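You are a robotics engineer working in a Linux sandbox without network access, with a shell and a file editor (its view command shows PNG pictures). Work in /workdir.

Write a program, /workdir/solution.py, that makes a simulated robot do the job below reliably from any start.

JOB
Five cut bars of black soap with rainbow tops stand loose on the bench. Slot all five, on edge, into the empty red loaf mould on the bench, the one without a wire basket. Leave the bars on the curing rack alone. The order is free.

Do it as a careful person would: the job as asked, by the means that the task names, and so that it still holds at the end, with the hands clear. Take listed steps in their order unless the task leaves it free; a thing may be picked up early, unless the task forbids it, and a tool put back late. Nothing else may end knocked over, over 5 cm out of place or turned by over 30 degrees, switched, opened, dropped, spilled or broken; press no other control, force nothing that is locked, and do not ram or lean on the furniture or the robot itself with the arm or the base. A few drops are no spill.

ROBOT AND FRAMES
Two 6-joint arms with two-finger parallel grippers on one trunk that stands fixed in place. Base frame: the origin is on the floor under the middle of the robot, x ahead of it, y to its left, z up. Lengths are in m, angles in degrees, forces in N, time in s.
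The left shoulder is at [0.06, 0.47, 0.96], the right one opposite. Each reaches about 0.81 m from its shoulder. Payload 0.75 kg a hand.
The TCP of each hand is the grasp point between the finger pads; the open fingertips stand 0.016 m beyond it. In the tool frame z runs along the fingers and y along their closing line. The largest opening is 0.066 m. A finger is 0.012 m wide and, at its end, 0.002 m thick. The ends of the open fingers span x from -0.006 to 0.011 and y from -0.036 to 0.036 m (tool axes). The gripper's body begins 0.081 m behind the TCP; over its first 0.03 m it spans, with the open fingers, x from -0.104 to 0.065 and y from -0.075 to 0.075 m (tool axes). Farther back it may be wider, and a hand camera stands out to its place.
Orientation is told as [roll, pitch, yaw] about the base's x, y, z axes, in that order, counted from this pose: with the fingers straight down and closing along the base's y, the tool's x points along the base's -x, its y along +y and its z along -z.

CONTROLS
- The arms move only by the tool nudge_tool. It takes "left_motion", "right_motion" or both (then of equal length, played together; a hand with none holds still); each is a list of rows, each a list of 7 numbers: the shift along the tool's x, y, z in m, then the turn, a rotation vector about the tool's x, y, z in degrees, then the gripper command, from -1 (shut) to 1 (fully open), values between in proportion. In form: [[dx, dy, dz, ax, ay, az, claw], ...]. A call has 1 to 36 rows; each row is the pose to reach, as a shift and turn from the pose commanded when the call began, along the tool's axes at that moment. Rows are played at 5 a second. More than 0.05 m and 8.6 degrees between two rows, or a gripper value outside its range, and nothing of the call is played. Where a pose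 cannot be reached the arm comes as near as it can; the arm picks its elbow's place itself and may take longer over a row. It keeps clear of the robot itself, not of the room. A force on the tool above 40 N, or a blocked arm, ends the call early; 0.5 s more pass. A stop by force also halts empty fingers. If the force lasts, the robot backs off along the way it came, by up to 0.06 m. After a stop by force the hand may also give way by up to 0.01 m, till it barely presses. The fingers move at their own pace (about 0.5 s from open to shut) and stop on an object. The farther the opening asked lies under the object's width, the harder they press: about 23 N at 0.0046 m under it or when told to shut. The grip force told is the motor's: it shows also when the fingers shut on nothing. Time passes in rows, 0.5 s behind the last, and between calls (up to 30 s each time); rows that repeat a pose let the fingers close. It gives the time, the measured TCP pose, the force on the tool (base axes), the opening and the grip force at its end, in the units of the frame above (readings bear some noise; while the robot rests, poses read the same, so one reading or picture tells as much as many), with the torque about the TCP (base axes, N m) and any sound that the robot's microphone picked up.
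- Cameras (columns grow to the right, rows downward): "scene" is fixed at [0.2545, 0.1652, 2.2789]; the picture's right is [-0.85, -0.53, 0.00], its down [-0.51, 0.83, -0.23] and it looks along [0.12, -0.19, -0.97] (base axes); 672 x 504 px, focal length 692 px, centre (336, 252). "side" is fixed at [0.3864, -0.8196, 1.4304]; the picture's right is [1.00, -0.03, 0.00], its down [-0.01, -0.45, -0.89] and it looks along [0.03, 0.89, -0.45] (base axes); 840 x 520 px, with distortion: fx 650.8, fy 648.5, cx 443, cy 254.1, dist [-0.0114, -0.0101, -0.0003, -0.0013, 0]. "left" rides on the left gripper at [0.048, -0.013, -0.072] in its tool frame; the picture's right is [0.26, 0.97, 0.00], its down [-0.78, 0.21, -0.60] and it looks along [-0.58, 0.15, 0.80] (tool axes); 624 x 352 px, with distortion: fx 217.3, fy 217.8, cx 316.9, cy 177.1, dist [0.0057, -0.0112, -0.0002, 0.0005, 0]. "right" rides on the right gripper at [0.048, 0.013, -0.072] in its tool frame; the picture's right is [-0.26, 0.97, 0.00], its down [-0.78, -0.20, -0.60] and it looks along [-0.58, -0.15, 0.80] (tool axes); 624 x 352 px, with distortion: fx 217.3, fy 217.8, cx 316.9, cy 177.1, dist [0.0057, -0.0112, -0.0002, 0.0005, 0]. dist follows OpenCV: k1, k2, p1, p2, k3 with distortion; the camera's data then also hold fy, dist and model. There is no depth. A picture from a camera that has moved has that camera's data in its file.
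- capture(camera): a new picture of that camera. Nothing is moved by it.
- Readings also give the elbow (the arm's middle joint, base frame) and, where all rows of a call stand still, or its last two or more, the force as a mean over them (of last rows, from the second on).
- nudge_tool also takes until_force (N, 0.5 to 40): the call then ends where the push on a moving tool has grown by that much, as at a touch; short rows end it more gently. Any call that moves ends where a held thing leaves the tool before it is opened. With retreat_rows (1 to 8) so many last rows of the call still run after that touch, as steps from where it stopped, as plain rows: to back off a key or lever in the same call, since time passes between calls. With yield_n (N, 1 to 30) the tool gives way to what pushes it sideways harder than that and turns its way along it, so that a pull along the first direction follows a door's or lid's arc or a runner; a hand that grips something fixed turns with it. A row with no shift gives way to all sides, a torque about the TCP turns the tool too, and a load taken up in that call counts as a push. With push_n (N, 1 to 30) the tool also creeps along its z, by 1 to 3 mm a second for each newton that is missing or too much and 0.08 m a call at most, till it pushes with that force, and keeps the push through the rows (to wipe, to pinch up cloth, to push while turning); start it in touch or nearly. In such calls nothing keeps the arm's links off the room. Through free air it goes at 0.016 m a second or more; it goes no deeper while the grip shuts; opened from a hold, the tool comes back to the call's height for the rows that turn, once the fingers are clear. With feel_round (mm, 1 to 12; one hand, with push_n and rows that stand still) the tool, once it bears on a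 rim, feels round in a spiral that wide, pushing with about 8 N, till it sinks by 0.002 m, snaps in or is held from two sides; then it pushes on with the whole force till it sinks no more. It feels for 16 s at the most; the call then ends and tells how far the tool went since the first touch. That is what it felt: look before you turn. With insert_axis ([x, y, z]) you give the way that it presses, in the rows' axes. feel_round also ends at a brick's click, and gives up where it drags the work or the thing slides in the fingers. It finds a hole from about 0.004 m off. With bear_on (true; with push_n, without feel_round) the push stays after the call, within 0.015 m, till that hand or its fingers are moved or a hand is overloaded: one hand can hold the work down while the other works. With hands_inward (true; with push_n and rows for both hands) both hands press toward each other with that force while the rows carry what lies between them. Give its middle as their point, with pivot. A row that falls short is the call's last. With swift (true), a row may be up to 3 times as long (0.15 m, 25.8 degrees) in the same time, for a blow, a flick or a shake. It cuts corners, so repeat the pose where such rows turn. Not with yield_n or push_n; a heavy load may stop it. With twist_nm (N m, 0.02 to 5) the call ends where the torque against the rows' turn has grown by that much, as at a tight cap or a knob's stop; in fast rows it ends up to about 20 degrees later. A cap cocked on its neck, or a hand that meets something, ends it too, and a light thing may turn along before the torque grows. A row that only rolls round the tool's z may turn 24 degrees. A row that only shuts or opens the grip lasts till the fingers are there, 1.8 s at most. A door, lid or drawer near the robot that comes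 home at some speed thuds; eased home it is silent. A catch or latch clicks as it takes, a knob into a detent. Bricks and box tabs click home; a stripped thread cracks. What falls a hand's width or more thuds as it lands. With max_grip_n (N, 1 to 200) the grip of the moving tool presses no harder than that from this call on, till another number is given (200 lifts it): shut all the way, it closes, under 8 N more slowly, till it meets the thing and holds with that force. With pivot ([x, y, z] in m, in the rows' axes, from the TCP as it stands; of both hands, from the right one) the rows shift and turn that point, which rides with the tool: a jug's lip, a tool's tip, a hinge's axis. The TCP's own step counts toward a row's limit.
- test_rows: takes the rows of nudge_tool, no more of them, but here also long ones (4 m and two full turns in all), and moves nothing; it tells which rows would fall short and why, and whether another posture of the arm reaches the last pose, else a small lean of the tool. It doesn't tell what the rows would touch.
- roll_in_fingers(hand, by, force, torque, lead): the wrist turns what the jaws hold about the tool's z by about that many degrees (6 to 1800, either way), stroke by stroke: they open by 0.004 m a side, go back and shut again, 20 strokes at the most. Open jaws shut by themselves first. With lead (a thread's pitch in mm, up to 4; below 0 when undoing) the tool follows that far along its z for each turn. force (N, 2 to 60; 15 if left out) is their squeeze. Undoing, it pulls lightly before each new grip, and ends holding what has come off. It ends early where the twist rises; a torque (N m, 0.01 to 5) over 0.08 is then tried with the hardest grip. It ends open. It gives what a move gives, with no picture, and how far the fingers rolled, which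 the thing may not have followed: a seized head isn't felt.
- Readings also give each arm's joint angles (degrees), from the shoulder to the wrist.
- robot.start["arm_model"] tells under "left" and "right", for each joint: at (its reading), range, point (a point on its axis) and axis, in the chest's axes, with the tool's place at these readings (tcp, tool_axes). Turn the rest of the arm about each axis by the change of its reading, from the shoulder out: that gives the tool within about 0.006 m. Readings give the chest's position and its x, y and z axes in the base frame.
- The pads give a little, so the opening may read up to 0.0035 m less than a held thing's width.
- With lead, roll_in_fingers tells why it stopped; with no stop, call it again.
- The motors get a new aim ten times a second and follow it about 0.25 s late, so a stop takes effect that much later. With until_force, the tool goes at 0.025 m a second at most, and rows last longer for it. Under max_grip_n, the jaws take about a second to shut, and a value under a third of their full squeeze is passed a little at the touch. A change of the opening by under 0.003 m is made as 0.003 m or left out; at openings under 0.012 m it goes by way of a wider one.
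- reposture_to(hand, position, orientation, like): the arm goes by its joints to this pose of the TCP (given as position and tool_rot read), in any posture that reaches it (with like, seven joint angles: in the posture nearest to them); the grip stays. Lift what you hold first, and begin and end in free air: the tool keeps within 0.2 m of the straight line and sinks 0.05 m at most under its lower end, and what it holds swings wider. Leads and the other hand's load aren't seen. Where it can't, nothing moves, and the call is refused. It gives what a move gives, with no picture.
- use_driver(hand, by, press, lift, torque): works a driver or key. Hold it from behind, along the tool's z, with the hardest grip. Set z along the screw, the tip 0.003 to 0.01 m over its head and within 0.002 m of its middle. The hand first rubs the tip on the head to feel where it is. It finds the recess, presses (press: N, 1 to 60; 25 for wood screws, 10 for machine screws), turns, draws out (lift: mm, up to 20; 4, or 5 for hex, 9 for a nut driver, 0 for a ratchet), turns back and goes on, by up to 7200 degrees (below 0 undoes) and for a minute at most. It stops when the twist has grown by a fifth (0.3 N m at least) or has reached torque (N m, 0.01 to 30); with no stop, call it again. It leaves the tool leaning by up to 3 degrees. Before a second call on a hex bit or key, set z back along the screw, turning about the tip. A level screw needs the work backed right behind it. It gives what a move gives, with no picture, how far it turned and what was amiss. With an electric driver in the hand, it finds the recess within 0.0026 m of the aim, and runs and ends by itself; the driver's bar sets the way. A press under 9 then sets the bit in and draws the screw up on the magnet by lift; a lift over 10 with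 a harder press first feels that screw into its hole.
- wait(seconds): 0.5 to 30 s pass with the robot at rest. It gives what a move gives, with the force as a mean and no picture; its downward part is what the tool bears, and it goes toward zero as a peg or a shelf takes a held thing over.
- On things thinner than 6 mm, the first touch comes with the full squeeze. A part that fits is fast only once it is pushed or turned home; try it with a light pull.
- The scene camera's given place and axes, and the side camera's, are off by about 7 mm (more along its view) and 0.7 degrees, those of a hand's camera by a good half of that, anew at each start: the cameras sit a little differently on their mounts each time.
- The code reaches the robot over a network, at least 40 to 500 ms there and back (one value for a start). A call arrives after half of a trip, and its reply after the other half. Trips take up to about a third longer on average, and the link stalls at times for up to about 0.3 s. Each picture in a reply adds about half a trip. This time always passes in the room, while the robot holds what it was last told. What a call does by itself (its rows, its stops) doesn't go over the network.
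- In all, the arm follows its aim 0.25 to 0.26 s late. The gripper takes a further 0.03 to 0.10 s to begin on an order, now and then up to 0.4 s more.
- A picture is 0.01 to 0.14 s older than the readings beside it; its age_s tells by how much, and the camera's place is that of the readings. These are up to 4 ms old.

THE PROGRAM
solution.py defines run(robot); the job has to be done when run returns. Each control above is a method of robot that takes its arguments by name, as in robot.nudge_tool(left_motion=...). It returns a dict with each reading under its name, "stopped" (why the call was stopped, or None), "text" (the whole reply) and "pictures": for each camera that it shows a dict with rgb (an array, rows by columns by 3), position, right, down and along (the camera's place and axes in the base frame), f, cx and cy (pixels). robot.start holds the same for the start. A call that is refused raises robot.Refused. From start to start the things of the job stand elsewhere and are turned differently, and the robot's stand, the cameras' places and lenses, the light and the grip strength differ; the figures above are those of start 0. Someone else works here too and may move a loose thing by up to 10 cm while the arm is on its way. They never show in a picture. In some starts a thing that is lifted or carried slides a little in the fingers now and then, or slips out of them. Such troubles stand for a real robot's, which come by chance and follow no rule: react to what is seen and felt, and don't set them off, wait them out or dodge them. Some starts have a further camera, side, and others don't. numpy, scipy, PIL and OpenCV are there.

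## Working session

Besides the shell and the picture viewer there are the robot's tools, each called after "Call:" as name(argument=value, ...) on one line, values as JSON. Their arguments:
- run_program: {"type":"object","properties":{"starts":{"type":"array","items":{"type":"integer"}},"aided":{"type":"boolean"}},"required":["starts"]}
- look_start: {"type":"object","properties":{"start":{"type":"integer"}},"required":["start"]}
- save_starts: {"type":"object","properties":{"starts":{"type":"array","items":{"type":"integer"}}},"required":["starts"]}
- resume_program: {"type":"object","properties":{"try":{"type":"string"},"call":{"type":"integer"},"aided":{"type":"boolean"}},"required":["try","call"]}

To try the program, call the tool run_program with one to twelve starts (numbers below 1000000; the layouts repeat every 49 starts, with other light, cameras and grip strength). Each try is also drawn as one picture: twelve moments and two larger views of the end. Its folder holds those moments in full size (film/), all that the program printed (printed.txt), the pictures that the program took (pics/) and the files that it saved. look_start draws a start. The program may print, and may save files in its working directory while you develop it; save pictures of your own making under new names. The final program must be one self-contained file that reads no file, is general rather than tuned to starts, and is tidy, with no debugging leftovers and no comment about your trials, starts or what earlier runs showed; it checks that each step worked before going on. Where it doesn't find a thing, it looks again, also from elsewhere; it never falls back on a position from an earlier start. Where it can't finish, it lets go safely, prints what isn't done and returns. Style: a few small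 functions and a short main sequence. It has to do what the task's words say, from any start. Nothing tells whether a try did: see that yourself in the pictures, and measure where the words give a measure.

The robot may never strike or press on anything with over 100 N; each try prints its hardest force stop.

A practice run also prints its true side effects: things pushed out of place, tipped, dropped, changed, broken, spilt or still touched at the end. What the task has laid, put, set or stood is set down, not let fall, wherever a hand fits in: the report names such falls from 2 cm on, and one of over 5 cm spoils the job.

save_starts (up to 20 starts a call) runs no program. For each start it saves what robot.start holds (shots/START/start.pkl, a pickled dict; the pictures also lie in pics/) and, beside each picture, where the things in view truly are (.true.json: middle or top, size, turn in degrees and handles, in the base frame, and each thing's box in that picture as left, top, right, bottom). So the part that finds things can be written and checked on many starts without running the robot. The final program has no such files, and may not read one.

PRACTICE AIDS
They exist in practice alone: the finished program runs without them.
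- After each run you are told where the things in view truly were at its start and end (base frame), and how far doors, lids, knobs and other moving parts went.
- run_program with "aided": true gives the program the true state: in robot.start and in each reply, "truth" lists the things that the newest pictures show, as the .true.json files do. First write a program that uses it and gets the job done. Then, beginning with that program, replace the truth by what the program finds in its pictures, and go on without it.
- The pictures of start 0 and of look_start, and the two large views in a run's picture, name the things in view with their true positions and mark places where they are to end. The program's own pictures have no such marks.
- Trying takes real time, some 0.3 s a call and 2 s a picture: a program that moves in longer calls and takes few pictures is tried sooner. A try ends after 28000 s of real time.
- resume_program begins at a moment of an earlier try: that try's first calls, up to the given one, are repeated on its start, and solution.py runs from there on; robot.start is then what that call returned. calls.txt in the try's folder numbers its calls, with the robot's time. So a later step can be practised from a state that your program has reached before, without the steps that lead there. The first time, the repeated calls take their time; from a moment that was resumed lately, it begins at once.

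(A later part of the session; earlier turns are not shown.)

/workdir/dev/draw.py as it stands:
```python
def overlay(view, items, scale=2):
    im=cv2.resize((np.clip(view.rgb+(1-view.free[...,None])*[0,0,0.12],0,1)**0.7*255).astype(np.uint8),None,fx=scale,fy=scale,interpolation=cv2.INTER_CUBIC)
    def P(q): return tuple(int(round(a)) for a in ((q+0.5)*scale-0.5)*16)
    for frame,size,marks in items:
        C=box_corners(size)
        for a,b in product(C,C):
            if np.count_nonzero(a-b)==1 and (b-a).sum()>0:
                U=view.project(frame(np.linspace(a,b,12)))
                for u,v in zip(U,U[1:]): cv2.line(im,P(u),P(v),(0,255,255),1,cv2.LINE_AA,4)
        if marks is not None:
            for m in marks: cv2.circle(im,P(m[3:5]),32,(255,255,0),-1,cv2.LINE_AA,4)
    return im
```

```bash
cd /workdir/dev; cat src/b_vision.py; cat build.sh spy.py show.py t_log.py
```

```text
# ---------------------------------------------------------------- seeing

class View:
    """A white-balanced picture with its camera."""

    def __init__(self, picture):
        self.data = picture
        self.camera = Pose(np.array(picture['position']),
                           Rotation.from_matrix(np.array([picture[k] for k in ('right', 'down', 'along')]).T).as_matrix())
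        rgb = picture['rgb'].astype(np.float32) / 255
        top, low = rgb.max(2), rgb.min(2)
        grey = rgb[(low > 0.65 * top) & (top > 0.15) & (top < 0.97)]
        if len(grey) > 500:
            rgb = rgb / np.median(grey / grey.mean(1, keepdims=True), axis=0)
        self.rgb = rgb
        self.hue, self.saturation, self.value = cv2.split(cv2.cvtColor(rgb, cv2.COLOR_RGB2HSV))
        self.ridges = [self.colour(hue, spread, 0.07) for hue, spread in zip(RIDGE_HUES, (17, 12, 12, 18, 16, 35))]
        r, g, b = cv2.split(cv2.GaussianBlur(rgb, (0, 0), 0.8))
        self.red = np.clip((r - g - abs(b - g - 0.2 * (r - g))) / (r + g + 0.05) * 8 - 0.3, 0, 1)
        self.dark = -cv2.GaussianBlur(rgb.min(2), (0, 0), 0.7)
        self.free = np.ones_like(self.red)

    def colour(self, hue, spread, darkest):
        """How much each pixel shows this hue, from 0 to 1."""
        off = (self.hue - hue + 180) % 360 - 180
        return (np.exp(-(off / spread) ** 4) * np.clip((self.saturation - 0.2) / 0.15, 0, 1)
                * np.clip(2 * self.value / darkest - 1, 0, 1))

    def project(self, points):
        d = self.data
        seen = self.camera.inverse()(points)
        x, y = np.moveaxis(np.clip(seen[..., :2] / np.maximum(seen[..., 2:], 1e-3), -9, 9), -1, 0)
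        k1, k2, p1, p2, k3 = d.get('dist', np.zeros(5))
        r = np.minimum(x * x + y * y, 3)
        gain = 1 + r * (k1 + r * (k2 + r * k3))
        return np.stack([d['f'] * (x * gain + 2 * p1 * x * y + p2 * (r + 2 * x * x)) + d['cx'],
                         d.get('fy', d['f']) * (y * gain + 2 * p2 * x * y + p1 * (r + 2 * y * y)) + d['cy']], -1) - 0.5

    def hide(self, corners):
        """Rule out what lies behind a convex thing."""
        outline = cv2.convexHull(self.project(corners).astype(np.int32))
        cv2.fillConvexPoly(self.free, outline, 0)
        cv2.polylines(self.free, [outline], True, 0, 16)

    def shows(self, pixels, margin=2):
        return np.all((pixels > margin) & (pixels < np.array(self.value.shape[::-1]) - 1 - margin), axis=-1)


def sample(image, pixels):
    return map_coordinates(image, [pixels[..., 1], pixels[..., 0]], order=1)


def flat_grid(centre, half, height, step):
    """Points of a level plane round a centre; rows run along x."""
    xs, ys = (c + np.arange(-h, h + step / 2, step) for c, h in zip(centre, half))
    return np.stack(np.meshgrid(xs, ys, [height], indexing='ij'), -1)[:, :, 0]


def shifted(image, by):
    return cv2.warpAffine(image, np.float32([[1, 0, -by[1]], [0, 1, -by[0]]]), image.shape[::-1])


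def find_rainbows(view, centre, half, step=0.002, least=0.83):
    """Bars round a centre, best first, by their six ridges in the order of the rainbow."""
    grid = flat_grid(centre, half, BENCH + RIDGE_Z, step)
    pixels = view.project(grid)
    maps = [np.sqrt(cv2.GaussianBlur(sample(c, pixels), (0, 0), 0.0035 / step)) for c in view.ridges]
    yaws = np.arange(0, 360, 4)
    scores = np.array([sum(shifted(m, turn(Z * yaw)[:, 0] * x / step) for m, x in zip(maps, RIDGE_X)) / 6 for yaw in yaws])
    best, bars = scores.max(0), []
    while best.max() > least:
        i, j = np.unravel_index(best.argmax(), best.shape)
        bar = pose(grid[i, j] - Z * RIDGE_Z, Z * yaws[scores[:, i, j].argmax()])
        bars.append(fit_ridges(view, bar, (0.01, 0.01, 0), (0, 0, 20)))
        best[np.all(abs(bar.inverse()(grid)[..., :2]) < (0.06, 0.024), axis=-1)] = 0
    return bars


def is_cut(view, bar):
    """Whether the stripes end at the bar's faces, unlike those on a whole loaf."""
    return all(min(sample(view.ridges[k], view.project(bar(flat_grid((RIDGE_X[k], y), (0.01, 0.004), RIDGE_Z, 0.002)))).mean()
                   for k in (0, 4)) < 0.3 for y in (-0.028, 0.028))


def find_red_box(view, centre, half, yaws, step=0.004):
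    """The place and turn at which the mould's outline covers the most red, and how well it does."""
    grid = flat_grid(centre, np.add(half, 0.18), BENCH + MOULD[2], step)
    plain = np.clip(view.rgb.min(2) / 0.15 - 1, 0, 1) * (1 - view.red)
    evidence = sample((view.red - plain) * view.free, view.project(grid))
    patch = flat_grid((0, 0), (0.18, 0.18), 0, step)
    found = []
    for yaw in yaws:
        out = (abs(patch @ turn(Z * yaw))[..., :2] - MOULD[:2] / 2).max(-1)
        kernel = np.clip(-out / step, -1, 1) * np.where(out < -0.02, 0.3, out < 0.02)
        scores = cv2.matchTemplate(evidence, np.float32(kernel / abs(kernel).sum()), cv2.TM_CCORR)
        place = np.unravel_index(scores.argmax(), scores.shape)
        found.append((scores.max(), yaw, grid[tuple(np.add(place, len(patch) // 2))]))
    score, yaw, top = max(found, key=lambda f: f[0])
    return pose(top - Z * MOULD[2], Z * yaw), score


def box_edges(size, eye):
    """The edges that outline a box seen from a point: start, end, outward direction."""
    edges = []
    corners = box_corners(size)
    middle = corners.mean(0)
    for a, b in product(corners, corners):
        if np.count_nonzero(a - b) == 1 and (b - a).sum() > 0:
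            out = np.sign(a - middle) * (a == b)
            if sorted((out * (eye - a))[out != 0] > 0) == [False, True]:
                edges.append((a, b, out))
    return edges


def edge_marks(view, frame, edges, feature, inside, reach, spacing):
    """Where a feature drops most steeply across each edge, within a reach in pixels.

    Marks are rows of model point (3), pixel (2) and the direction in the picture that counts (2)."""
    marks = [np.zeros((0, 7))]
    steps = np.arange(-reach - 1, reach + 1.1, 0.25)
    for a, b, out in edges:
        points = np.linspace(a, b, int(np.linalg.norm(b - a) / spacing) + 3)[1:-1]
        pixels = view.project(frame(points))
        normal = (view.project(frame(points + (b - a) * 0.01)) - pixels) @ [[0, 1], [-1, 0]]
        normal *= np.sign((normal * (view.project(frame(points + out * 0.001)) - pixels)).sum(1, keepdims=True))
        normal /= np.linalg.norm(normal, axis=1, keepdims=True) + 1e-9
        line = pixels[:, None] + normal[:, None] * steps[:, None]
        drop = (sample(feature, line - normal[:, None]) - sample(feature, line + normal[:, None]))
        drop *= sample(inside, line - 2 * normal[:, None]) * sample(view.free, line) * view.shows(line, 3)
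        peak = drop.argmax(1)
        good = (drop.max(1) > 0.035) & (abs(steps[peak]) <= reach) & (sample(view.free, pixels) > 0.9)
        marks.append(np.column_stack([points, pixels + normal * steps[peak, None], normal])[good])
    return np.vstack(marks)


def ridge_marks(view, bar):
    """Marks at the middles of a bar's ridges."""
    marks = [np.zeros((0, 7))]
    for k in NOT_RED:
        grid = flat_grid((RIDGE_X[k], 0), (0.012, 0.02), RIDGE_Z, 0.0005)
        weight = sample(view.ridges[k], view.project(bar(grid))) ** 2
        if weight.mean() > 0.04:
            middle = view.project(bar(np.tensordot(weight, grid) / weight.sum()))
            marks += [[RIDGE_X[k], 0, RIDGE_Z, *middle, *direction] for direction in np.eye(2)]
    return np.vstack(marks)


def fit(view, guess, marks_at, reaches, shift, tilt):
    """Move a frame onto its marks. It may be off by about shift (m) and tilt (degrees)."""
    def moved(x):
        return Pose(guess.p + x[:3] * shift, turn(x[3:] * tilt) @ guess.R)

    def misses(x):
        return ((view.project(moved(x)(marks[:, :3])) - marks[:, 3:5]) * marks[:, 5:]).sum(1)

    x = np.zeros(6)
    for reach in reaches:
        marks = marks_at(moved(x), reach)
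        for scale in np.array([1, 0.5, 0.3, 0.3]) * reach:
            miss = misses(x)
            J = np.array([misses(x + d) - miss for d in np.eye(6) * 1e-3]).T / 1e-3
            weight = (3 / reach) / (1 + (miss / scale) ** 2) ** 2
            x -= np.linalg.solve(J.T * weight @ J + np.eye(6), J.T * weight @ miss + x)
    return moved(x), marks[abs(misses(x)) < max(1.5, reaches[-1] / 2)]


def fit_ridges(view, guess, shift, tilt):
    return fit(view, guess, lambda bar, _: ridge_marks(view, bar), (3, 3, 3), shift, tilt)[0]


def fit_mould(view, guess, reaches, shift, tilt):
    feature = cv2.GaussianBlur(view.rgb[..., 0] - view.rgb[..., 1], (0, 0), 0.7)
    coarse = cv2.GaussianBlur(view.red, (0, 0), 1.5)

    def marks_at(mould, reach):
        edges = box_edges(MOULD, mould.inverse()(view.camera.p))
        return edge_marks(view, mould, edges, coarse if reach > 3 else feature, view.red, reach, 0.005)

    return fit(view, guess, marks_at, reaches, shift, tilt)


def fit_bar(view, guess, reaches, shift, tilt):
    inside = np.clip(2 + view.dark / 0.25, 0, 1)

    def marks_at(bar, reach):
        edges = [(a, b, out) for a, b, out in box_edges(BAR, bar.inverse()(view.camera.p)) if out[2] <= 0 or out[0]]
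        return np.vstack([ridge_marks(view, bar), edge_marks(view, bar, edges, view.dark, inside, reach, 0.004)])

    return fit(view, guess, marks_at, reaches, shift, tilt)


def imprint(view, bar):
    """The shapes of a bar's ridges, each in a patch of its own."""
    patch = flat_grid((0, 0), (0.010, 0.018), RIDGE_Z, 0.001)
    return np.array([sample(view.ridges[k], view.project(bar(patch + X * RIDGE_X[k]))) for k in NOT_RED])


def is_bare(view, place):
    """Whether only the pale bench shows where a bar would stand."""
    pixels = view.project(place(flat_grid((0, 0), (0.055, 0.025), 0, 0.003)))
    return np.mean((sample(view.saturation, pixels) > 0.3) | (sample(view.value, pixels) < 0.1)) < 0.03
#!/bin/bash
# usage: build.sh [final]
cd /workdir/dev
if [ "$1" = final ]; then cat src/[a-f]_*.py | grep -v '#D$' > ../solution.py
else cat src/[a-f]_*.py draw.py spy.py > ../solution.py; fi
python3 -m py_compile ../solution.py && python3 -m pyflakes ../solution.py 2>/dev/null; wc -l ../solution.py


import pickle
class Spy:
    """Logs every call."""
    def __init__(s,robot):
        s.robot=robot; s.start=robot.start; s.Refused=robot.Refused; s.log=[('start',None,robot.start)]; s.last=dict(robot.start); s.n=0
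    def __getattr__(s,name):
        def call(**k):
            r=getattr(s.robot,name)(**k); s.n+=1; s.last.update(r); s.log.append((name,k,r))
            if r.get('stopped'): print('   STOP',s.n,r['stopped'])
            extra=[l for l in r.get('text','').split('\n') if l and not l.startswith(('left_','right_','left joints','right joints','chest','clock','force stops'))and 'stops so far' not in l]
            if extra and name!='capture': print('   TEXT',s.n,' '.join(extra)[:200])
            return r
        return call
    def save(s): pickle.dump(s.log,open('log.pkl','wb'))
    def truth(s,name): return [t for t in s.last.get('truth',[]) if t['name']==name]
_shots=[0]
def shot(tag,view,items):
    _shots[0]+=1
    cv2.imwrite('v%03d_%s.jpg'%(_shots[0],tag),overlay(view,items)[:,:,::-1])
def fmt(P): return '[%s | %s]'%(' '.join('%.1f'%a for a in P.p*1e3),' '.join('%.1f'%a for a in turn_vector(P.R)))
def report(bench,arm,tag,slot,mould):
    robot=bench.robot; o=['    ',tag]
    if arm.held: o+=['est',fmt(slot.inverse()@arm.pose@facing(arm.held,-X))]
    B=robot.truth('bar of rainbow soap'); M=robot.truth('empty loaf mould')
    if B and M:
        b=min(B,key=lambda t:np.linalg.norm(t['centre']-arm.pose.p+Z*0.02)); m=M[0]
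        F=facing(pose(m['centre'],Z*m['yaw']),mould.R[:,0]); q=F.inverse()(b['centre'])
        o+=['true along %d across %d z %d tilt %s yaw %d'%(q[0]*1e3,round(q[1]*1e3*np.sign(F.R[:,1]@slot.R[:,0])),round((b['centre'][2]-0.942)*1e3),b.get('tilt'),(b['yaw']-m['yaw'])%180-90),'M',m['centre'],m['yaw']]
    print(*o)
import builtins
def print(*a,**k):
    with open('dbg.txt','a') as f: builtins.print(*a,file=f)
    if a and str(a[0]).lower().startswith(('bars','not done','done','all five')): builtins.print(*a)
import sys,glob,cv2
sys.path.insert(0,'/workdir/dev')
from mont import mont
run=glob.glob('/workdir/runs/%s*'%sys.argv[1])[0]; f=sorted(glob.glob(run+'/v*.jpg'))
sel=[x for x in f if any(a in x.split('/')[-1] for a in sys.argv[2].split(','))]
a,b=(int(x) for x in sys.argv[3].split(':')) if len(sys.argv)>3 else (0,99)
ims=[]
for x in sel[a:b]:
    i=cv2.imread(x)[:,:,::-1].copy(); i=cv2.resize(i,None,fx=704/i.shape[0],fy=704/i.shape[0]); cv2.putText(i,x.split('/')[-1],(10,40),0,1.3,(255,255,0),3); ims.append(i)
mont(ims,3 if len(ims)>4 else 2,'/tmp/z.png',0.5 if len(ims)>4 else 0.7)
import sys,pickle,time,glob
exec(''.join(open('/workdir/dev/'+f).read() for f in ('src/a_base.py','src/b_vision.py','src/c_arm.py','draw.py','spy.py')))
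log=pickle.load(open(glob.glob('/workdir/runs/%s*/log.pkl'%sys.argv[1])[0],'rb')); s=sys.argv[2]
for i in range(int(sys.argv[3]),int(sys.argv[4])):
    n,k,r=log[i]
    if n=='capture': print(i,'capture',k['camera']); continue
    if s+'_motion' not in k: print(i,n,'other'); continue
    R=Rotation.from_euler('xyz',r[s+'_tool_rot'],degrees=True).as_matrix()*(-1,1,-1); P=Pose(np.array(r[s+'_position']),R)
    print(i,len(k[s+'_motion']),'t%.0f'%r['clock'],np.round(P.p,3),r[s+'_joint angles'],np.round(joints(s,P)).astype(int),r[s+'_finger_gap'],r[s+'_contact_force'],(r['stopped'] or '')[:40])
```

```bash
cd /workdir/runs; ls | tail -12; cat 013_start0/dbg.txt | cut -c1-210
```

```text
008_start22
009_start22
010_start22
010_start5
011_start18
011_start22
011_start5
012_start22
013_start0
013_start1
013_start2
013_start3
SURVEY call 5 score 0.76 loose 5 in 0 offset [0. 0. 0.]
   cal left 113 [-7.6 2.4 3.5 | -1.7 -2.1 -0.7] [ -31.   43.   25.  -33.   85. -146.]
   cal left 96 [-8.6 4.8 1.1 | -0.8 -1.1 -1.5] [ -50.   22.   56.    0.   59. -166.]
   cal left 134 [-11.9 9.7 -4.0 | 2.0 0.3 -2.5] [ -69.   41.   28.   33.   85. -173.]
   fingers left [-3.6 -0.2 1.5 | 0.0 0.0 -0.0] 45
   cal right 90 [-11.2 16.8 4.3 | -2.5 -0.7 1.2] [ 65.  24.  55. -35.  78. 169.]
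   cal right 110 [-5.7 16.5 13.1 | 2.0 -0.9 0.8] [ 43.   7.  76.   1.  55. 152.]
   cal right 133 [0.1 16.4 13.1 | 1.8 -2.3 0.1] [ 21.  24.  55.  36.  79. 126.]
   fingers right [7.3 1.9 -7.2 | 0.1 0.1 -0.3] 47
   errors [array([-0.8,  0.1, -0.2,  1.3,  1. , -3.1]), array([ 0.5, -0.2, -0.3, -1.2,  1.9,  1.1])] mould [ 0.49  -0.047  0.9  ] rms [0.7 0.6 1.2 1.2 1.4]
SURVEY call 24 score 0.76 loose 5 in 0 offset [-15.   6.   0.]
 PLAN right bar [ 0.435 -0.333] grip [-16.0 0.0 68.0 | 0.0 39.0 0.0] gap 0.055 slot (0.06, 14) direct
   hover [-2.3 -3.8 2.5 | 0.0 0.0 -1.6] 79
   near [-1.0 -0.7 0.7 | 0.0 0.0 0.3] 22 tool [0.5 -0.9 -1.2 | 0.4 0.1 -0.4]
   down [-0.7 -1.4  0.1]
   take [0.9 -0.7 0.8 | 0.0 -0.4 0.0] gap 0.0255 y -0.7
      track [-0.4 -0.9  4.5] 0.08 gap 0.0255
   high [3.6 -0.1 0.9 | -0.1 0.1 1.0] 57
   ASIDE [350.0 -300.0 900.0 | 0.0 0.0 0.0]
   TEXT 40 heard: thud
SURVEY call 44 score 0.76 loose 4 in 0 offset [-15.   6.   0.]
 PLAN right bar [ 0.575 -0.291] grip [-16.0 0.0 68.0 | 7.7 38.9 2.7] gap 0.057 slot (0.06, 14) direct
   hover [-2.5 3.5 2.6 | 0.0 0.0 0.4] 21
   near [1.1 0.6 1.5 | 0.0 0.0 -0.0] 22 tool [1.4 -1.3 -0.7 | 0.3 0.1 0.1]
   down [-0.5 -1.4 -0.4]
   take [0.0 9.3 1.7 | 8.0 -0.4 -0.0] gap 0.0265 y 0.0
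      track [-1.7  1.4  2.5] 0.06 gap 0.0262
   high [3.7 0.1 1.0 | -0.1 0.0 0.9] 55
      track [ 0.3 -0.8  0.3] 0.05 gap 0.0262
   low [-0.7 -1.5 0.2 | 0.0 0.0 -0.9] 17
     pre  est [-7.6 24.7 97.3 | -0.3 9.8 -2.6] true along 50 across 2 z 99 tilt 13 yaw 0 M [0.499, -0.043, 0.947] -177.0
     dip  est [-5.2 22.2 86.5 | 0.3 9.5 -2.3] true along 50 across 5 z 88 tilt 13 yaw 0 M [0.499, -0.043, 0.947] -177.0
     in   est [3.0 21.5 70.2 | 1.0 -0.3 -1.0] true along 54 across 3 z 73 tilt 16 yaw 2 M [0.499, -0.043, 0.941] -177.0
      track [-0.9 -3.3  9.8] 0.06 gap 0.0257
   miss [-6.2 5.5 5.4 | 1.1 9.5 -0.9]
      track [-0.4 -3.9  6.1] 0.08 gap 0.0255
   again [-1.3 -0.8 -0.3 | -0.1 -0.0 0.4] 54
   ASIDE [350.0 -300.0 900.0 | 0.0 0.0 0.0]
   TEXT 70 heard: thud, thud
   TEXT 71 heard: thud
SURVEY call 74 score 0.76 loose 3 in 0 offset [-15.   6.   0.]
 PLAN left bar [0.42  0.136] grip [-16.0 0.0 60.0 | 0.0 39.0 0.0] gap 0.055 slot (0.097, 6) direct
   hover [3.9 -3.1 2.3 | 0.0 0.0 0.3] 22
   near [-0.4 -0.7 1.0 | 0.0 0.0 -0.0] 21 tool [1.3 -0.1 1.1 | 0.1 0.1 0.1]
   down [-1.4 -1.3  1. ]
   take [1.8 1.1 -0.7 | -0.0 -0.3 -0.0] gap 0.0255 y 1.1
      track [-0.3  0.1 -0.7] 0.12 gap 0.0255
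   high [0.6 -2.9 -0.1 | -0.0 -0.4 0.3] 69
      track [0.  0.1 0.6] 0.1 gap 0.0255
   low [0.0 -0.4 -1.4 | 0.0 -0.0 0.0] 21
     pre  est [-4.2 10.2 103.3 | -0.0 10.0 -1.0] true along 93 across 2 z 99 tilt 11 yaw 0 M [0.499, -0.044, 0.947] -177.0
     dip  est [-4.9 9.0 90.2 | -0.0 10.0 -1.1] true along 93 across 1 z 86 tilt 11 yaw 0 M [0.499, -0.044, 0.947] -177.0
     in   est [-0.2 7.1 66.4 | -0.0 0.0 -0.1] true along 93 across 0 z 63 tilt 6 yaw 0 M [0.499, -0.044, 0.947] -177.0
      track [-0.  -0.2 -1. ] 0.07 gap 0.0255
   miss [1.0 0.1 0.3 | -0.0 -1.0 -0.1]
     down est [-1.2 0.9 4.5 | -0.7 0.3 -0.2] true along 94 across 0 z 1 tilt 5 yaw 0 M [0.499, -0.045, 0.947] -177.0
     left true along 97 across -1 z 0 tilt 0 yaw 0 M [0.499, -0.045, 0.947] -177.0
SURVEY call 98 score 0.72 loose 2 in 1 offset [-15.   6.   0.]
 PLAN left bar [0.415 0.269] grip [-19.0 0.0 60.0 | 0.0 45.0 0.0] gap 0.055 slot (0.05, 6) direct
   hover [5.3 -5.2 2.2 | 0.0 0.0 -0.3] 22
   near [-0.3 -1.2 0.6 | 0.0 0.0 -0.1] 19 tool [-0.5 -1.2 0.1 | 0.3 -0.5 0.3]
   down [ 0.8 -1.1  0.6]
   take [-1.2 0.6 0.2 | -0.0 0.2 0.1] gap 0.0255 y 0.6
   STOP 108 stopped in row 5 (left hand): the held thing left the tool; the commanded pose is now the measured one
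   TEXT 108 stopped in row 5 (left hand): the held thing left the tool; the commanded pose is now the measured one
   LOST
SURVEY call 111 score 0.72 loose 2 in 1 offset [-15.   6.   0.]
 PLAN left bar [0.413 0.266] grip [-19.0 0.0 60.0 | 0.0 45.0 0.0] gap 0.055 slot (0.05, 6) direct
   hover [5.7 -5.2 2.4 | 0.0 0.0 0.6] 22
   near [-0.3 -0.3 0.5 | 0.0 0.0 0.1] 75 tool [3.9 -1.6 1.6 | -0.9 -1.2 0.5]
   down [-3.8 -1.1  0.1]
   take [3.5 0.1 0.9 | 0.0 0.2 -0.0] gap 0.0255 y 0.0
      track [ 0.4 -0.3  0.5] 0.11 gap 0.0255
   high [1.6 -2.5 0.2 | -0.1 -0.3 0.2] 62
   ASIDE [350.0 100.0 900.0 | 0.0 0.0 40.0]
   TEXT 128 heard: thud, thud
SURVEY call 131 score 0.72 loose 1 in 1 offset [-15.   6.   0.]
 PLAN right bar [ 0.419 -0.186] grip [-16.0 0.0 60.0 | 0.0 39.0 0.0] gap 0.055 slot (0.05, 6) direct
   hover [-3.2 2.1 4.5 | 0.0 0.0 0.5] 22
   near [-0.1 0.1 1.0 | 0.0 0.0 0.0] 20 tool [1.7 1.3 -2.6 | -0.1 -0.1 0.1]
   down [-0.7 -0.1  1.7]
   take [0.6 -1.1 -0.1 | 0.0 -0.0 0.1] gap 0.0255 y -1.1
   STOP 141 stopped in row 6 (right hand): the held thing left the tool; the commanded pose is now the measured one
   TEXT 141 heard: thud stopped in row 6 (right hand): the held thing left the tool; the commanded pose is now the measured one
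   LOST
SURVEY call 144 score 0.72 loose 0 in 1 offset [-15.   6.   0.]
bars in the mould: 1
```

View /workdir/runs/013_start0/film.png

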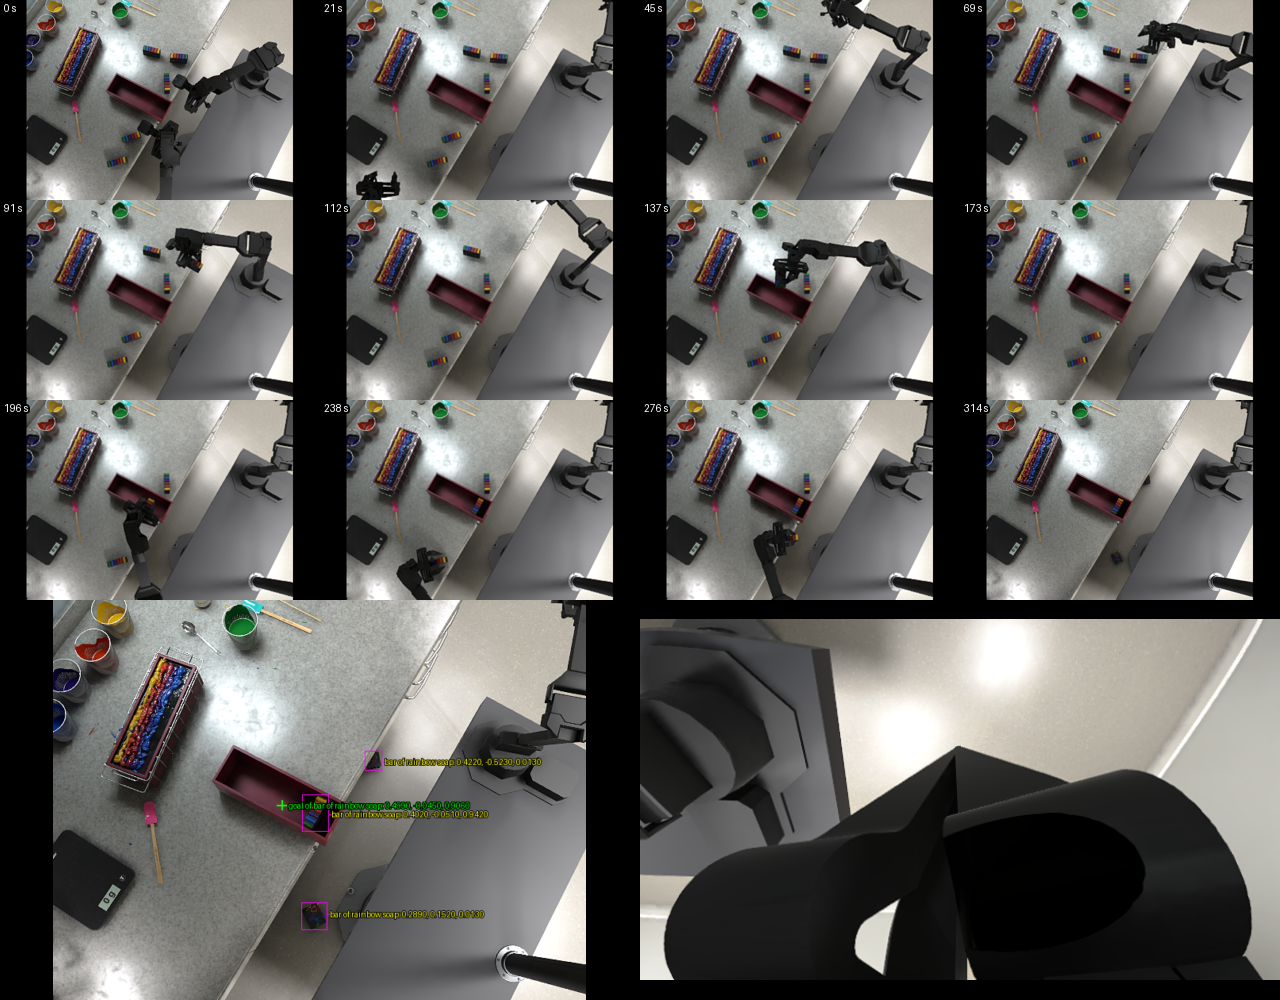

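```bash
cd /workdir/runs/013_start0; ls | grep -v '^v' ; cat printed.txt | head -30; cd /workdir/dev; python3 t_log.py 013_start0 left 99 112; python3 t_log.py 013_start0 right 132 145
```

```text
calls.txt
dbg.txt
film
film.png
log.pkl
pics
printed.txt
solution.py
bars in the mould: 1
```

```bash
cd /workdir/runs; cat 013_start1/dbg.txt | cut -c1-200
```

```text
SURVEY call 5 score 0.80 loose 5 in 0 offset [0. 0. 0.]
   cal left 105 [-14.2 -3.3 13.9 | -2.6 4.0 0.3] [ -34.   31.   44.  -35.   80. -140.]
   cal left 131 [-15.5 2.9 -3.4 | -2.0 4.4 1.3] [ -54.   13.   68.    0.   56. -167.]
   cal left 148 [-12.8 11.0 -14.3 | 0.0 4.5 1.2] [-76.  31.  44.  35.  80. 173.]
   fingers left [2.7 0.2 -1.4 | -0.2 0.0 0.3] 44
   cal right 140 [-5.4 -1.8 -3.1 | -3.5 0.9 3.2] [  73.   14.   67.  -37.   77. -173.]
   cal right 145 [-1.0 6.1 4.2 | -0.7 -1.0 3.8] [ 49.  -3.  85.   0.  54. 162.]
   cal right 137 [-0.4 13.2 12.6 | 2.1 -2.8 4.1] [ 23.  13.  68.  37.  78. 128.]
   fingers right [5.0 -0.2 -8.5 | 0.0 -0.0 0.1] 25
   errors [array([-1.4,  0.4, -0.5,  3.8, -1.2,  1.3]), array([ 0.3,  0.5,  0.2, -2. , -0.6,  5.2])] mould [ 0.439 -0.049  0.9  ] rms [0.6 0.5 0.8 0.9 0.5 0.8]
SURVEY call 29 score 0.80 loose 5 in 0 offset [4. 4. 0.]
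 PLAN right bar [ 0.338 -0.361] grip [-12.5 0.0 60.0 | 0.0 32.0 0.0] gap 0.055 slot (0.077, 10) direct
   hover [-4.3 3.7 4.1 | 0.0 0.0 -0.1] 22
   near [0.3 -0.4 1.1 | 0.0 0.0 -0.2] 19 tool [-1.3 -2.0 -2.3 | 0.8 0.2 -0.7]
   down [ 4.8 -0.7  1.4]
   take [-4.0 -0.1 -0.6 | 0.3 -0.2 0.1] gap 0.0255 y -0.5
      track [-1.   1.9  7.9] 0.1 gap 0.0255
   high [-2.2 -1.1 0.9 | -0.1 0.0 -0.2] 62
      track [-0.2 -0.1  0.5] 0.1 gap 0.0255
   low [-1.3 -0.3 0.2 | 0.0 0.0 0.0] 58
   STOP 47 stopped in row 3 (right hand): the force on the tool passed its limit at 40 N (the readings are from after the stop); the commanded pose is now the measured one
   TEXT 47 stopped in row 3 (right hand): the force on the tool passed its limit at 40 N (the readings are from after the stop); the commanded pose is now the measured one
     pre  est [-6.7 14.2 86.1 | -1.1 8.8 -1.3] true along 69 across -1 z 87 tilt 12 yaw 0 M [0.435, -0.05, 0.947] 0.0
     dip  est [-6.5 14.3 83.3 | -0.2 9.5 -1.3] true along 69 across 0 z 84 tilt 14 yaw 0 M [0.435, -0.05, 0.947] 0.0
     in   est [-3.4 18.2 77.7 | 2.0 1.0 -0.4] true along 72 across -1 z 81 tilt 12 yaw -1 M [0.435, -0.05, 0.947] 0.0
      track [ 0.6 -0.6 -1.6] 0.08 gap 0.0255
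   miss [-1.9 6.5 12.8 | 2.0 -0.6 -0.4]
   STOP 51 stopped in row 3 (right hand): the force on the tool passed its limit at 40 N (the readings are from after the stop); the commanded pose is now the measured one
   TEXT 51 stopped in row 3 (right hand): the force on the tool passed its limit at 40 N (the readings are from after the stop); the commanded pose is now the measured one
      track [-1.4  2.2  4.7] 0.07 gap 0.0255
   again [-0.1 0.6 -0.5 | -0.1 0.0 -0.1] 58
   ASIDE [350.0 -300.0 900.0 | 0.0 0.0 0.0]
   STOP 55 stopped in row 5 (right hand): the force on the tool passed its limit at 41 N (the readings are from after the stop); the commanded pose is now the measured one
   TEXT 55 stopped in row 5 (right hand): the force on the tool passed its limit at 41 N (the readings are from after the stop); the commanded pose is now the measured one
SURVEY call 61 score 0.82 loose 4 in 1 offset [4. 4. 0.]
 PLAN right bar [ 0.539 -0.258] grip [-9.0 0.0 60.0 | 0.0 25.0 0.0] gap 0.055 slot (0.097, 6) direct
   hover [-0.3 0.0 2.1 | 0.0 0.0 0.5] 22
   near [0.1 -0.2 0.4 | 0.0 0.0 0.0] 22 tool [10.5 -3.7 -6.9 | -0.5 1.3 -0.1]
   down [-3.8 -4.9  2.9]
   take [4.5 -0.0 -1.8 | 0.2 -0.8 0.2] gap 0.0258 y -0.2
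      track [-0.5  0.5 -1.3] 0.06 gap 0.0255
   high [-3.4 -1.8 2.3 | 0.0 -0.0 0.2] 57
      track [ 0.9 -0.4 -6.8] 0.06 gap 0.0255
   low [0.0 0.7 -0.2 | -0.0 -0.0 -0.2] 34
     pre  est [-5.5 -10.8 109.2 | -0.8 10.7 1.2] true along 91 across 6 z 112 tilt 7 yaw 1 M [0.317, -0.358, 0.945] 88.0
     dip  est [-5.1 -11.5 98.0 | -0.6 11.3 1.4] true along 92 across 8 z 102 tilt 6 yaw 1 M [0.318, -0.358, 0.94] 88.0
     in   est [-2.8 -13.6 91.3 | -2.1 3.8 2.0] true along 94 across 4 z 97 tilt 8 yaw 2 M [0.317, -0.358, 0.936] 88.0
      track [ 2.6 -4.  -9.6] 0.06 gap 0.0255
   miss [7.9 -6.0 31.6 | -2.0 -5.8 2.2]
      track [ 0.  -0.2  1.1] 0.07 gap 0.0255
   again [47.9 -29.9 -8.8 | -0.0 0.0 -11.9] 3
      track [-0.2  0.8 -2. ] 0.07 gap 0.0255
   low [0.0 0.0 0.0 | 0.0 0.0 0.0] 0
     pre  est [-6.1 -12.3 104.9 | -0.2 10.4 0.9] true along 139 across -49 z 95 tilt 12 yaw -12 M [0.318, -0.358, 0.947] 88.0
     dip  est [-6.1 -10.4 94.3 | -0.3 10.6 0.9] true along 138 across -47 z 86 tilt 8 yaw -11 M [0.318, -0.357, 0.945] 88.0
     in   est [0.9 -10.3 74.1 | -0.1 1.3 1.1] true along 141 across -45 z 77 tilt 19 yaw -9 M [0.315, -0.358, 0.939] 88.0
      track [  6.5  -4.5 -19.8] 0.09 gap 0.0255
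   miss [18.6 -2.9 22.6 | -0.0 -18.4 1.2]
      track [ 0.8 -0.4  0.6] 0.08 gap 0.0255
   again [135.0 -20.7 5.5 | -0.0 0.0 2.9] 5
      track [ 0.1 -0.2 -1.6] 0.07 gap 0.0255
   low [0.0 0.0 0.0 | 0.0 0.0 0.0] 0
     pre  est [6.3 -11.2 103.4 | 0.0 -10.1 -1.2] true along 268 across -94 z 98 tilt 12 yaw -9 M [0.318, -0.358, 0.947] 88.0
     dip  est [9.7 -13.1 87.8 | 0.1 -10.0 -0.3] true along 272 across -92 z 83 tilt 12 yaw -8 M [0.318, -0.358, 0.947] 88.0
     in   est [-0.9 -7.7 66.3 | 0.1 -0.3 -0.1] true along 268 across -97 z 61 tilt 7 yaw -9 M [0.318, -0.358, 0.947] 88.0
      track [-0.  -0.1 -0.4] 0.08 gap 0.0255
   miss [-0.4 -0.7 -0.2 | 0.1 -0.7 -0.1]
     down est [-1.1 -0.6 0.8 | -0.2 0.2 0.4] true along 267 across -97 z -4 tilt 7 yaw -9 M [0.318, -0.358, 0.947] 88.0
     left true along 268 across -98 z -6 tilt 0 yaw -12 M [0.318, -0.358, 0.947] 88.0
SURVEY call 103 score 0.76 loose 4 in 1 offset [4. 4. 0.]
 PLAN right bar [ 0.43  -0.092] grip [-9.0 0.0 60.0 | 0.0 25.0 0.0] gap 0.055 slot (0.05, 6) direct
   hover [2.8 -4.5 3.2 | 0.0 0.0 0.6] 22
   near [0.1 0.1 0.7 | 0.0 0.0 -0.0] 21 tool [-0.2 -9.3 -6.2 | 1.3 0.8 -0.6]
   down [ 3.  -4.6  6.4]
SURVEY call 114 score 0.76 loose 4 in 1 offset [4. 4. 0.]
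 PLAN right bar [ 0.43  -0.092] grip [-9.0 0.0 60.0 | 0.0 25.0 0.0] gap 0.055 slot (0.05, 6) direct
   hover [2.8 -4.5 3.4 | 0.0 0.0 0.5] 22
   near [0.1 0.2 0.7 | 0.0 0.0 -0.0] 22 tool [-0.2 -6.9 -7.9 | 1.2 0.3 -0.4]
   down [ 3.6 -3.3  4.9]
   take [-1.7 0.2 -3.6 | 0.2 -0.9 -0.1] gap 0.0258 y -0.1
      track [ 0.   0.5 -1.3] 0.02 gap 0.0258
   high [-3.4 -1.8 2.2 | -0.0 0.0 0.3] 57
      track [ 0.6 -1.  -5.2] 0.05 gap 0.0255
   low [-0.6 1.0 -0.8 | -0.0 0.0 0.0] 43
     pre  est [-4.5 -11.4 106.1 | -0.4 10.6 1.0] true along 45 across 6 z 106 tilt 8 yaw 2 M [0.318, -0.358, 0.944] 88.0
     dip  est [-5.2 -8.1 96.1 | -0.2 10.7 1.2] true along 43 across 8 z 96 tilt 7 yaw 2 M [0.318, -0.358, 0.941] 88.0
     in   est [-2.1 -8.0 73.2 | -0.6 1.6 0.3] true along 44 across 5 z 77 tilt 15 yaw 2 M [0.317, -0.358, 0.946] 88.0
      track [  2.7  -2.2 -14.6] 0.04 gap 0.0255
   miss [12.7 -0.8 13.1 | -0.5 -13.0 0.4]
      track [ 0.8 -1.1 -0.3] 0.04 gap 0.0255
   again [0.4 0.2 0.9 | -0.0 0.0 -0.0] 50
      track [-0.3 -0.  -1.1] 0.06 gap 0.0255
   low [0.0 0.7 -0.4 | -0.0 -0.0 -0.1] 22
     pre  est [-4.1 -11.6 105.1 | -0.4 10.1 1.0] true along 47 across 1 z 101 tilt 13 yaw 0 M [0.318, -0.358, 0.947] 88.0
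     dip  est [-3.0 -9.2 95.3 | -0.9 10.3 0.7] true along 44 across 2 z 91 tilt 13 yaw 0 M [0.318, -0.358, 0.947] 88.0
     in   est [-0.5 -7.4 74.1 | -0.5 1.3 0.8] true along 45 across 1 z 73 tilt 8 yaw 0 M [0.319, -0.358, 0.942] 88.0
      track [ 0.9 -2.4  3.1] 0.05 gap 0.0255
   miss [-2.4 -0.4 9.5 | -0.5 4.4 0.7]
      track [ 0.7 -0.5  1.1] 0.05 gap 0.0255
   again [149.2 -23.9 -6.6 | -0.0 0.0 12.4] 2
      track [-0.4  0.2  1. ] 0.02 gap 0.0255
   low [-0.0 0.9 -0.2 | -0.0 -0.0 -0.5] 3
     pre  est [4.5 -10.3 103.5 | 0.8 -9.6 -0.9] true along 193 across -12 z 95 tilt 11 yaw 11 M [0.318, -0.358, 0.947] 88.0
     dip  est [4.5 -11.2 94.0 | 0.3 -9.3 -0.6] true along 194 across -11 z 85 tilt 11 yaw 12 M [0.318, -0.358, 0.947] 88.0
     in   est [-0.1 -6.8 58.5 | 1.1 -0.8 -0.1] true along 194 across -12 z 50 tilt 5 yaw 11 M [0.318, -0.358, 0.947] 88.0
      track [-0.1 -0.5 -0.6] 0.04 gap 0.0255
   miss [0.8 0.2 -7.7 | 1.1 -1.4 -0.1]
     down est [-9.1 -9.6 33.6 | -1.1 4.0 3.2] true along 199 across -18 z 25 tilt 7 yaw 14 M [0.318, -0.358, 0.935] 88.0
     left true along 106 across 6 z 66 tilt 90 yaw -42 M [0.318, -0.358, 0.947] 88.0
SURVEY call 154 score 0.76 loose 4 in 1 offset [4. 4. 0.]
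 PLAN right bar [ 0.346 -0.146] grip [-9.0 0.0 60.0 | 0.0 25.0 0.0] gap 0.042 slot (0.003, 6) direct
   hover [-8.0 -3.9 3.3 | 0.0 0.0 -0.7] 72
   near [0.3 0.1 0.7 | 0.0 0.0 0.3] 68 tool [-3.1 2.2 -1.9 | -0.0 0.0 0.7]
   down [ 0.  -0.2  2.3]
   take [-0.5 1.2 -1.7 | -0.0 -0.0 0.0] gap 0.0255 y 1.2
      track [-0.8  0.7  2.2] 0.06 gap 0.0255
   high [-3.4 -2.1 1.9 | -0.0 0.0 0.3] 58
      track [ 0.2 -0.   0. ] 0.09 gap 0.0255
   low [-0.3 0.8 0.7 | -0.0 0.0 0.0] 51
     pre  est [-4.5 -10.5 104.1 | -0.4 10.4 1.0] true along 0 across 2 z 103 tilt 13 yaw 0 M [0.318, -0.358, 0.947] 88.0
     dip  est [-4.9 -8.9 95.0 | -0.2 10.5 1.1] true along -1 across 2 z 94 tilt 13 yaw 0 M [0.318, -0.358, 0.947] 88.0
     in   est [0.5 -10.1 73.3 | -0.7 1.2 0.5] true along 1 across 2 z 73 tilt 7 yaw 0 M [0.318, -0.358, 0.947] 88.0
      track [-0.1 -0.3  1.2] 0.07 gap 0.0255
   miss [-0.6 -3.1 6.8 | -0.7 2.3 0.5]
     down est [-1.8 -2.9 3.9 | -0.5 1.0 0.3] true along 1 across 0 z 5 tilt 6 yaw 0 M [0.318, -0.358, 0.947] 88.0
     left true along 5 across 0 z 0 tilt 0 yaw 0 M [0.318, -0.358, 0.947] 88.0
SURVEY call 179 score 0.72 loose 3 in 2 offset [4. 4. 0.]
 PLAN left bar [0.377 0.225] grip [-9.0 0.0 60.0 | 0.0 25.0 0.0] gap 0.055 slot (-0.044, 6) RELAY
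   hover [1.8 1.0 1.5 | 0.0 0.0 0.4] 78
   near [0.1 0.5 0.6 | 0.0 0.0 -0.1] 77 tool [1.7 -2.5 -2.7 | 0.6 0.1 1.2]
   down [-1.2 -0.   1.9]
   take [1.4 -0.2 -1.3 | -0.1 -0.1 0.2] gap 0.0255 y -0.1
   ASIDE [350.0 -25.0 900.0 | 0.0 0.0 100.0]
SURVEY call 198 score 0.72 loose 3 in 2 offset [4. 4. 0.]
 PLAN right bar [ 0.352 -0.031] grip [-9.0 0.0 60.0 | 0.0 25.0 0.0] gap 0.055 slot (-0.044, 6) direct
   hover [1.4 3.7 3.2 | 0.0 0.0 0.3] 78
   near [0.4 -0.3 0.8 | 0.0 0.0 -0.1] 74 tool [2.3 4.5 -2.2 | -0.7 -0.2 1.3]
   down [0.6 0.4 5.3]
   take [1.0 -0.3 -4.6 | -0.2 -0.8 0.7] gap 0.0255 y -0.1
      track [-0.4 -0.2  0.2] 0.07 gap 0.0255
   high [-3.6 -1.9 2.0 | -0.0 0.0 0.2] 57
      track [-0.3  0.2  0.5] 0.07 gap 0.0255
   low [-0.3 1.2 0.2 | -0.0 -0.0 0.0] 48
     pre  est [-4.3 -6.4 103.6 | -0.3 10.4 0.1] true along -52 across 2 z 101 tilt 12 yaw -1 M [0.318, -0.358, 0.947] 88.0
     dip  est [-4.6 -7.9 94.1 | -0.0 10.5 0.7] true along -50 across 2 z 92 tilt 12 yaw 0 M [0.318, -0.358, 0.947] 88.0
     in   est [1.0 -14.9 75.0 | -1.9 1.6 0.7] true along -42 across 2 z 74 tilt 9 yaw 0 M [0.318, -0.358, 0.947] 88.0
      track [ 0.6 -0.5  2.6] 0.07 gap 0.0255
   miss [-2.3 -7.9 8.7 | -1.9 4.2 0.7]
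     down est [-2.9 -2.5 5.7 | 0.4 1.6 1.6] true along -46 across 0 z 5 tilt 6 yaw 1 M [0.318, -0.358, 0.947] 88.0
     left true along -42 across 1 z 0 tilt 0 yaw 1 M [0.318, -0.358, 0.947] 88.0
SURVEY call 224 score 0.68 loose 2 in 3 offset [4. 4. 0.]
 PLAN right bar [ 0.429 -0.33 ] grip [-16.0 0.0 60.0 | 0.0 39.0 0.0] gap 0.042 slot (-0.097, 0) direct
   hover [-7.2 0.8 3.7 | 0.0 0.0 -0.3] 58
   near [0.2 -0.6 0.8 | 0.0 0.0 0.4] 57 tool [-2.3 4.3 -6.2 | 1.1 0.2 -0.1]
   down [7.  3.3 4.1]
   take [-7.2 -1.6 -2.7 | -0.2 0.3 -1.2] gap 0.0258 y -1.4
      track [-0.7  0.8  1.2] 0.04 gap 0.0255
   high [-3.0 -0.4 2.6 | -0.0 0.0 0.3] 32
   ASIDE [350.0 -125.0 900.0 | 0.0 0.0 120.0]
SURVEY call 246 score 0.72 loose 2 in 3 offset [4. 4. 0.]
 PLAN right bar [ 0.35  -0.118] grip [-16.0 0.0 60.0 | 0.0 39.0 0.0] gap 0.055 slot (-0.097, 0) direct
   hover [-4.9 3.7 4.7 | 0.0 0.0 -0.3] 22
   near [0.3 0.0 0.8 | 0.0 0.0 -0.2] 22 tool [-0.4 -4.6 -4.2 | 1.3 1.0 0.1]
   down [2.6 0.9 2.7]
   take [-2.1 -1.2 -1.3 | -0.1 -0.4 -0.6] gap 0.0255 y -1.0
      track [ 0.3  0.3 -0.1] 0.05 gap 0.0255
   high [-3.3 -0.8 2.9 | 0.0 -0.0 0.1] 26
   ASIDE [350.0 -50.0 900.0 | 0.0 0.0 160.0]
SURVEY call 268 score 0.72 loose 2 in 3 offset [4. 4. 0.]
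 PLAN right bar [ 0.347 -0.041] grip [-16.0 0.0 60.0 | 0.0 39.0 0.0] gap 0.055 slot (-0.097, 0) direct
   hover [-3.2 3.6 4.9 | 0.0 0.0 -0.1] 22
   near [0.1 -0.1 0.9 | 0.0 0.0 0.0] 22 tool [-3.2 -8.8 -9.1 | 1.5 0.1 0.1]
   down [ 2.2 -1.5  2.3]
   take [-1.4 -0.2 -1.1 | 0.3 -0.2 0.5] gap 0.0255 y -0.5
   STOP 278 stopped in row 5 (right hand): the held thing left the tool; the commanded pose is now the measured one
   TEXT 278 stopped in row 5 (right hand): the held thing left the tool; the commanded pose is now the measured one
   LOST
SURVEY call 281 score 0.72 loose 2 in 3 offset [4. 4. 0.]
 PLAN right bar [ 0.409 -0.045] grip [-16.0 0.0 60.0 | 0.0 39.0 0.0] gap 0.055 slot (-0.097, 0) direct
   hover [-2.8 4.5 4.3 | 0.0 0.0 -0.1] 79
   near [0.1 -0.6 1.0 | 0.0 0.0 0.1] 78 tool [4.2 1.3 -1.3 | 0.3 0.1 0.7]
   down [-2.7 -0.9  3.3]
   take [3.1 0.5 -2.8 | -0.0 -0.3 -0.0] gap 0.0255 y 0.5
      track [-0.5  0.4  1.9] 0.03 gap 0.0255
   high [73.9 -24.1 -1.7 | -0.0 -0.0 20.8] 3
   ASIDE [350.0 -125.0 900.0 | 0.0 0.0 120.0]
SURVEY call 303 score 0.72 loose 2 in 3 offset [4. 4. 0.]
 PLAN right bar [ 0.356 -0.12 ] grip [-16.0 0.0 60.0 | 0.0 39.0 0.0] gap 0.055 slot (-0.097, 0) direct
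   hover [-5.0 3.5 4.2 | 0.0 0.0 -0.1] 22
   near [0.4 -0.1 1.2 | 0.0 0.0 -0.2] 78 tool [-3.5 0.3 -2.2 | 1.1 1.4 -0.9]
   down [ 2.4  0.2 -1.4]
   take [-1.5 -0.5 3.2 | -0.1 -0.6 -0.2] gap 0.0255 y -0.4
      track [ 0.5  0.2 -0.4] 0.05 gap 0.0255
   high [-3.0 -0.5 2.8 | 0.0 -0.0 0.2] 19
   ASIDE [350.0 -50.0 900.0 | 0.0 0.0 160.0]
SURVEY call 325 score 0.72 loose 2 in 3 offset [4. 4. 0.]
 PLAN right bar [ 0.348 -0.04 ] grip [-16.0 0.0 60.0 | 0.0 39.0 0.0] gap 0.055 slot (-0.097, 0) direct
   hover [-3.3 3.4 4.5 | 0.0 0.0 0.1] 22
   near [0.1 -0.4 1.4 | 0.0 0.0 0.0] 22 tool [-6.2 -3.9 -6.1 | 0.5 0.3 -0.9]
   down [ 4.4 -1.6 -0.6]
   take [-3.7 0.1 1.5 | -0.0 -0.3 0.0] gap 0.0255 y 0.1
      track [-1.   0.4  1.9] 0.03 gap 0.0255
   high [-78.7 -25.1 -1.9 | -0.0 0.0 -30.1] 1
      track [0.1 0.1 0.7] 0.05 gap 0.0255
   low [0.0 0.0 0.0 | 0.0 0.0 0.0] 0
     pre  est [-9.6 1.5 104.7 | -1.1 10.1 -1.2] true along -161 across 21 z 96 tilt 10 yaw -31 M [0.318, -0.358, 0.947] 88.0
     dip  est [-8.5 1.7 95.2 | -0.0 11.0 -0.2] true along -159 across 23 z 88 tilt 7 yaw -30 M [0.317, -0.358, 0.946] 88.0
     in   est [-1.9 -0.3 70.9 | 0.1 0.7 0.8] true along -158 across 28 z 77 tilt 20 yaw -30 M [0.318, -0.355, 0.942] 88.0
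      track [  8.2  -4.5 -22.3] 0.07 gap 0.0258
   miss [16.1 -0.1 21.4 | 0.2 -21.6 0.7]
      track [ 1.3 -1.5  1.8] 0.1 gap 0.0255
   again [12.9 5.8 1.9 | 0.0 0.0 15.0] 0
   ASIDE [350.0 -125.0 900.0 | 0.0 0.0 120.0]
SURVEY call 355 score 0.83 loose 2 in 2 offset [4. 4. 0.]
 PLAN right bar [ 0.339 -0.11 ] grip [-9.0 0.0 60.0 | 0.0 25.0 0.0] gap 0.055 slot (-0.097, 0) direct
   hover [-6.5 3.6 3.8 | 0.0 0.0 -0.4] 22
   near [0.1 0.2 0.8 | 0.0 0.0 -0.3] 79 tool [-8.1 0.8 -4.6 | 1.2 1.3 -1.2]
   down [ 4.7  1.8 -0.3]
   take [-4.3 -0.7 1.1 | -0.0 -0.3 -0.5] gap 0.0255 y -0.7
      track [ 0.3 -0.2 -0.8] 0.05 gap 0.0255
   high [-2.4 -1.9 2.0 | -0.0 0.0 0.2] 66
      track [-0.3 -0.1  0.9] 0.05 gap 0.0255
   low [0.4 1.6 0.6 | 0.1 -0.0 0.0] 59
     pre  est [-6.0 4.1 103.5 | -0.4 10.1 -0.8] true along -100 across 2 z 100 tilt 11 yaw -1 M [0.317, -0.352, 0.947] 87.0
     dip  est [-5.3 1.1 90.8 | 0.2 9.9 -0.2] true along -97 across 2 z 87 tilt 10 yaw -1 M [0.317, -0.352, 0.947] 87.0
     in   est [-0.2 -5.2 69.2 | -0.6 0.4 1.1] true along -92 across 2 z 69 tilt 12 yaw 0 M [0.318, -0.352, 0.942] 87.0
      track [-2.5 -3.6 13.5] 0.1 gap 0.0258
   miss [-10.2 -5.5 5.1 | -0.9 13.9 1.1]
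      track [ 0.4 -3.3 10.6] 0.1 gap 0.0255
   again [-1.5 -6.3 -1.0 | 0.1 0.0 -0.6] 62
   ASIDE [375.0 -100.0 900.0 | 0.0 0.0 120.0]
bars in the mould: 2
```

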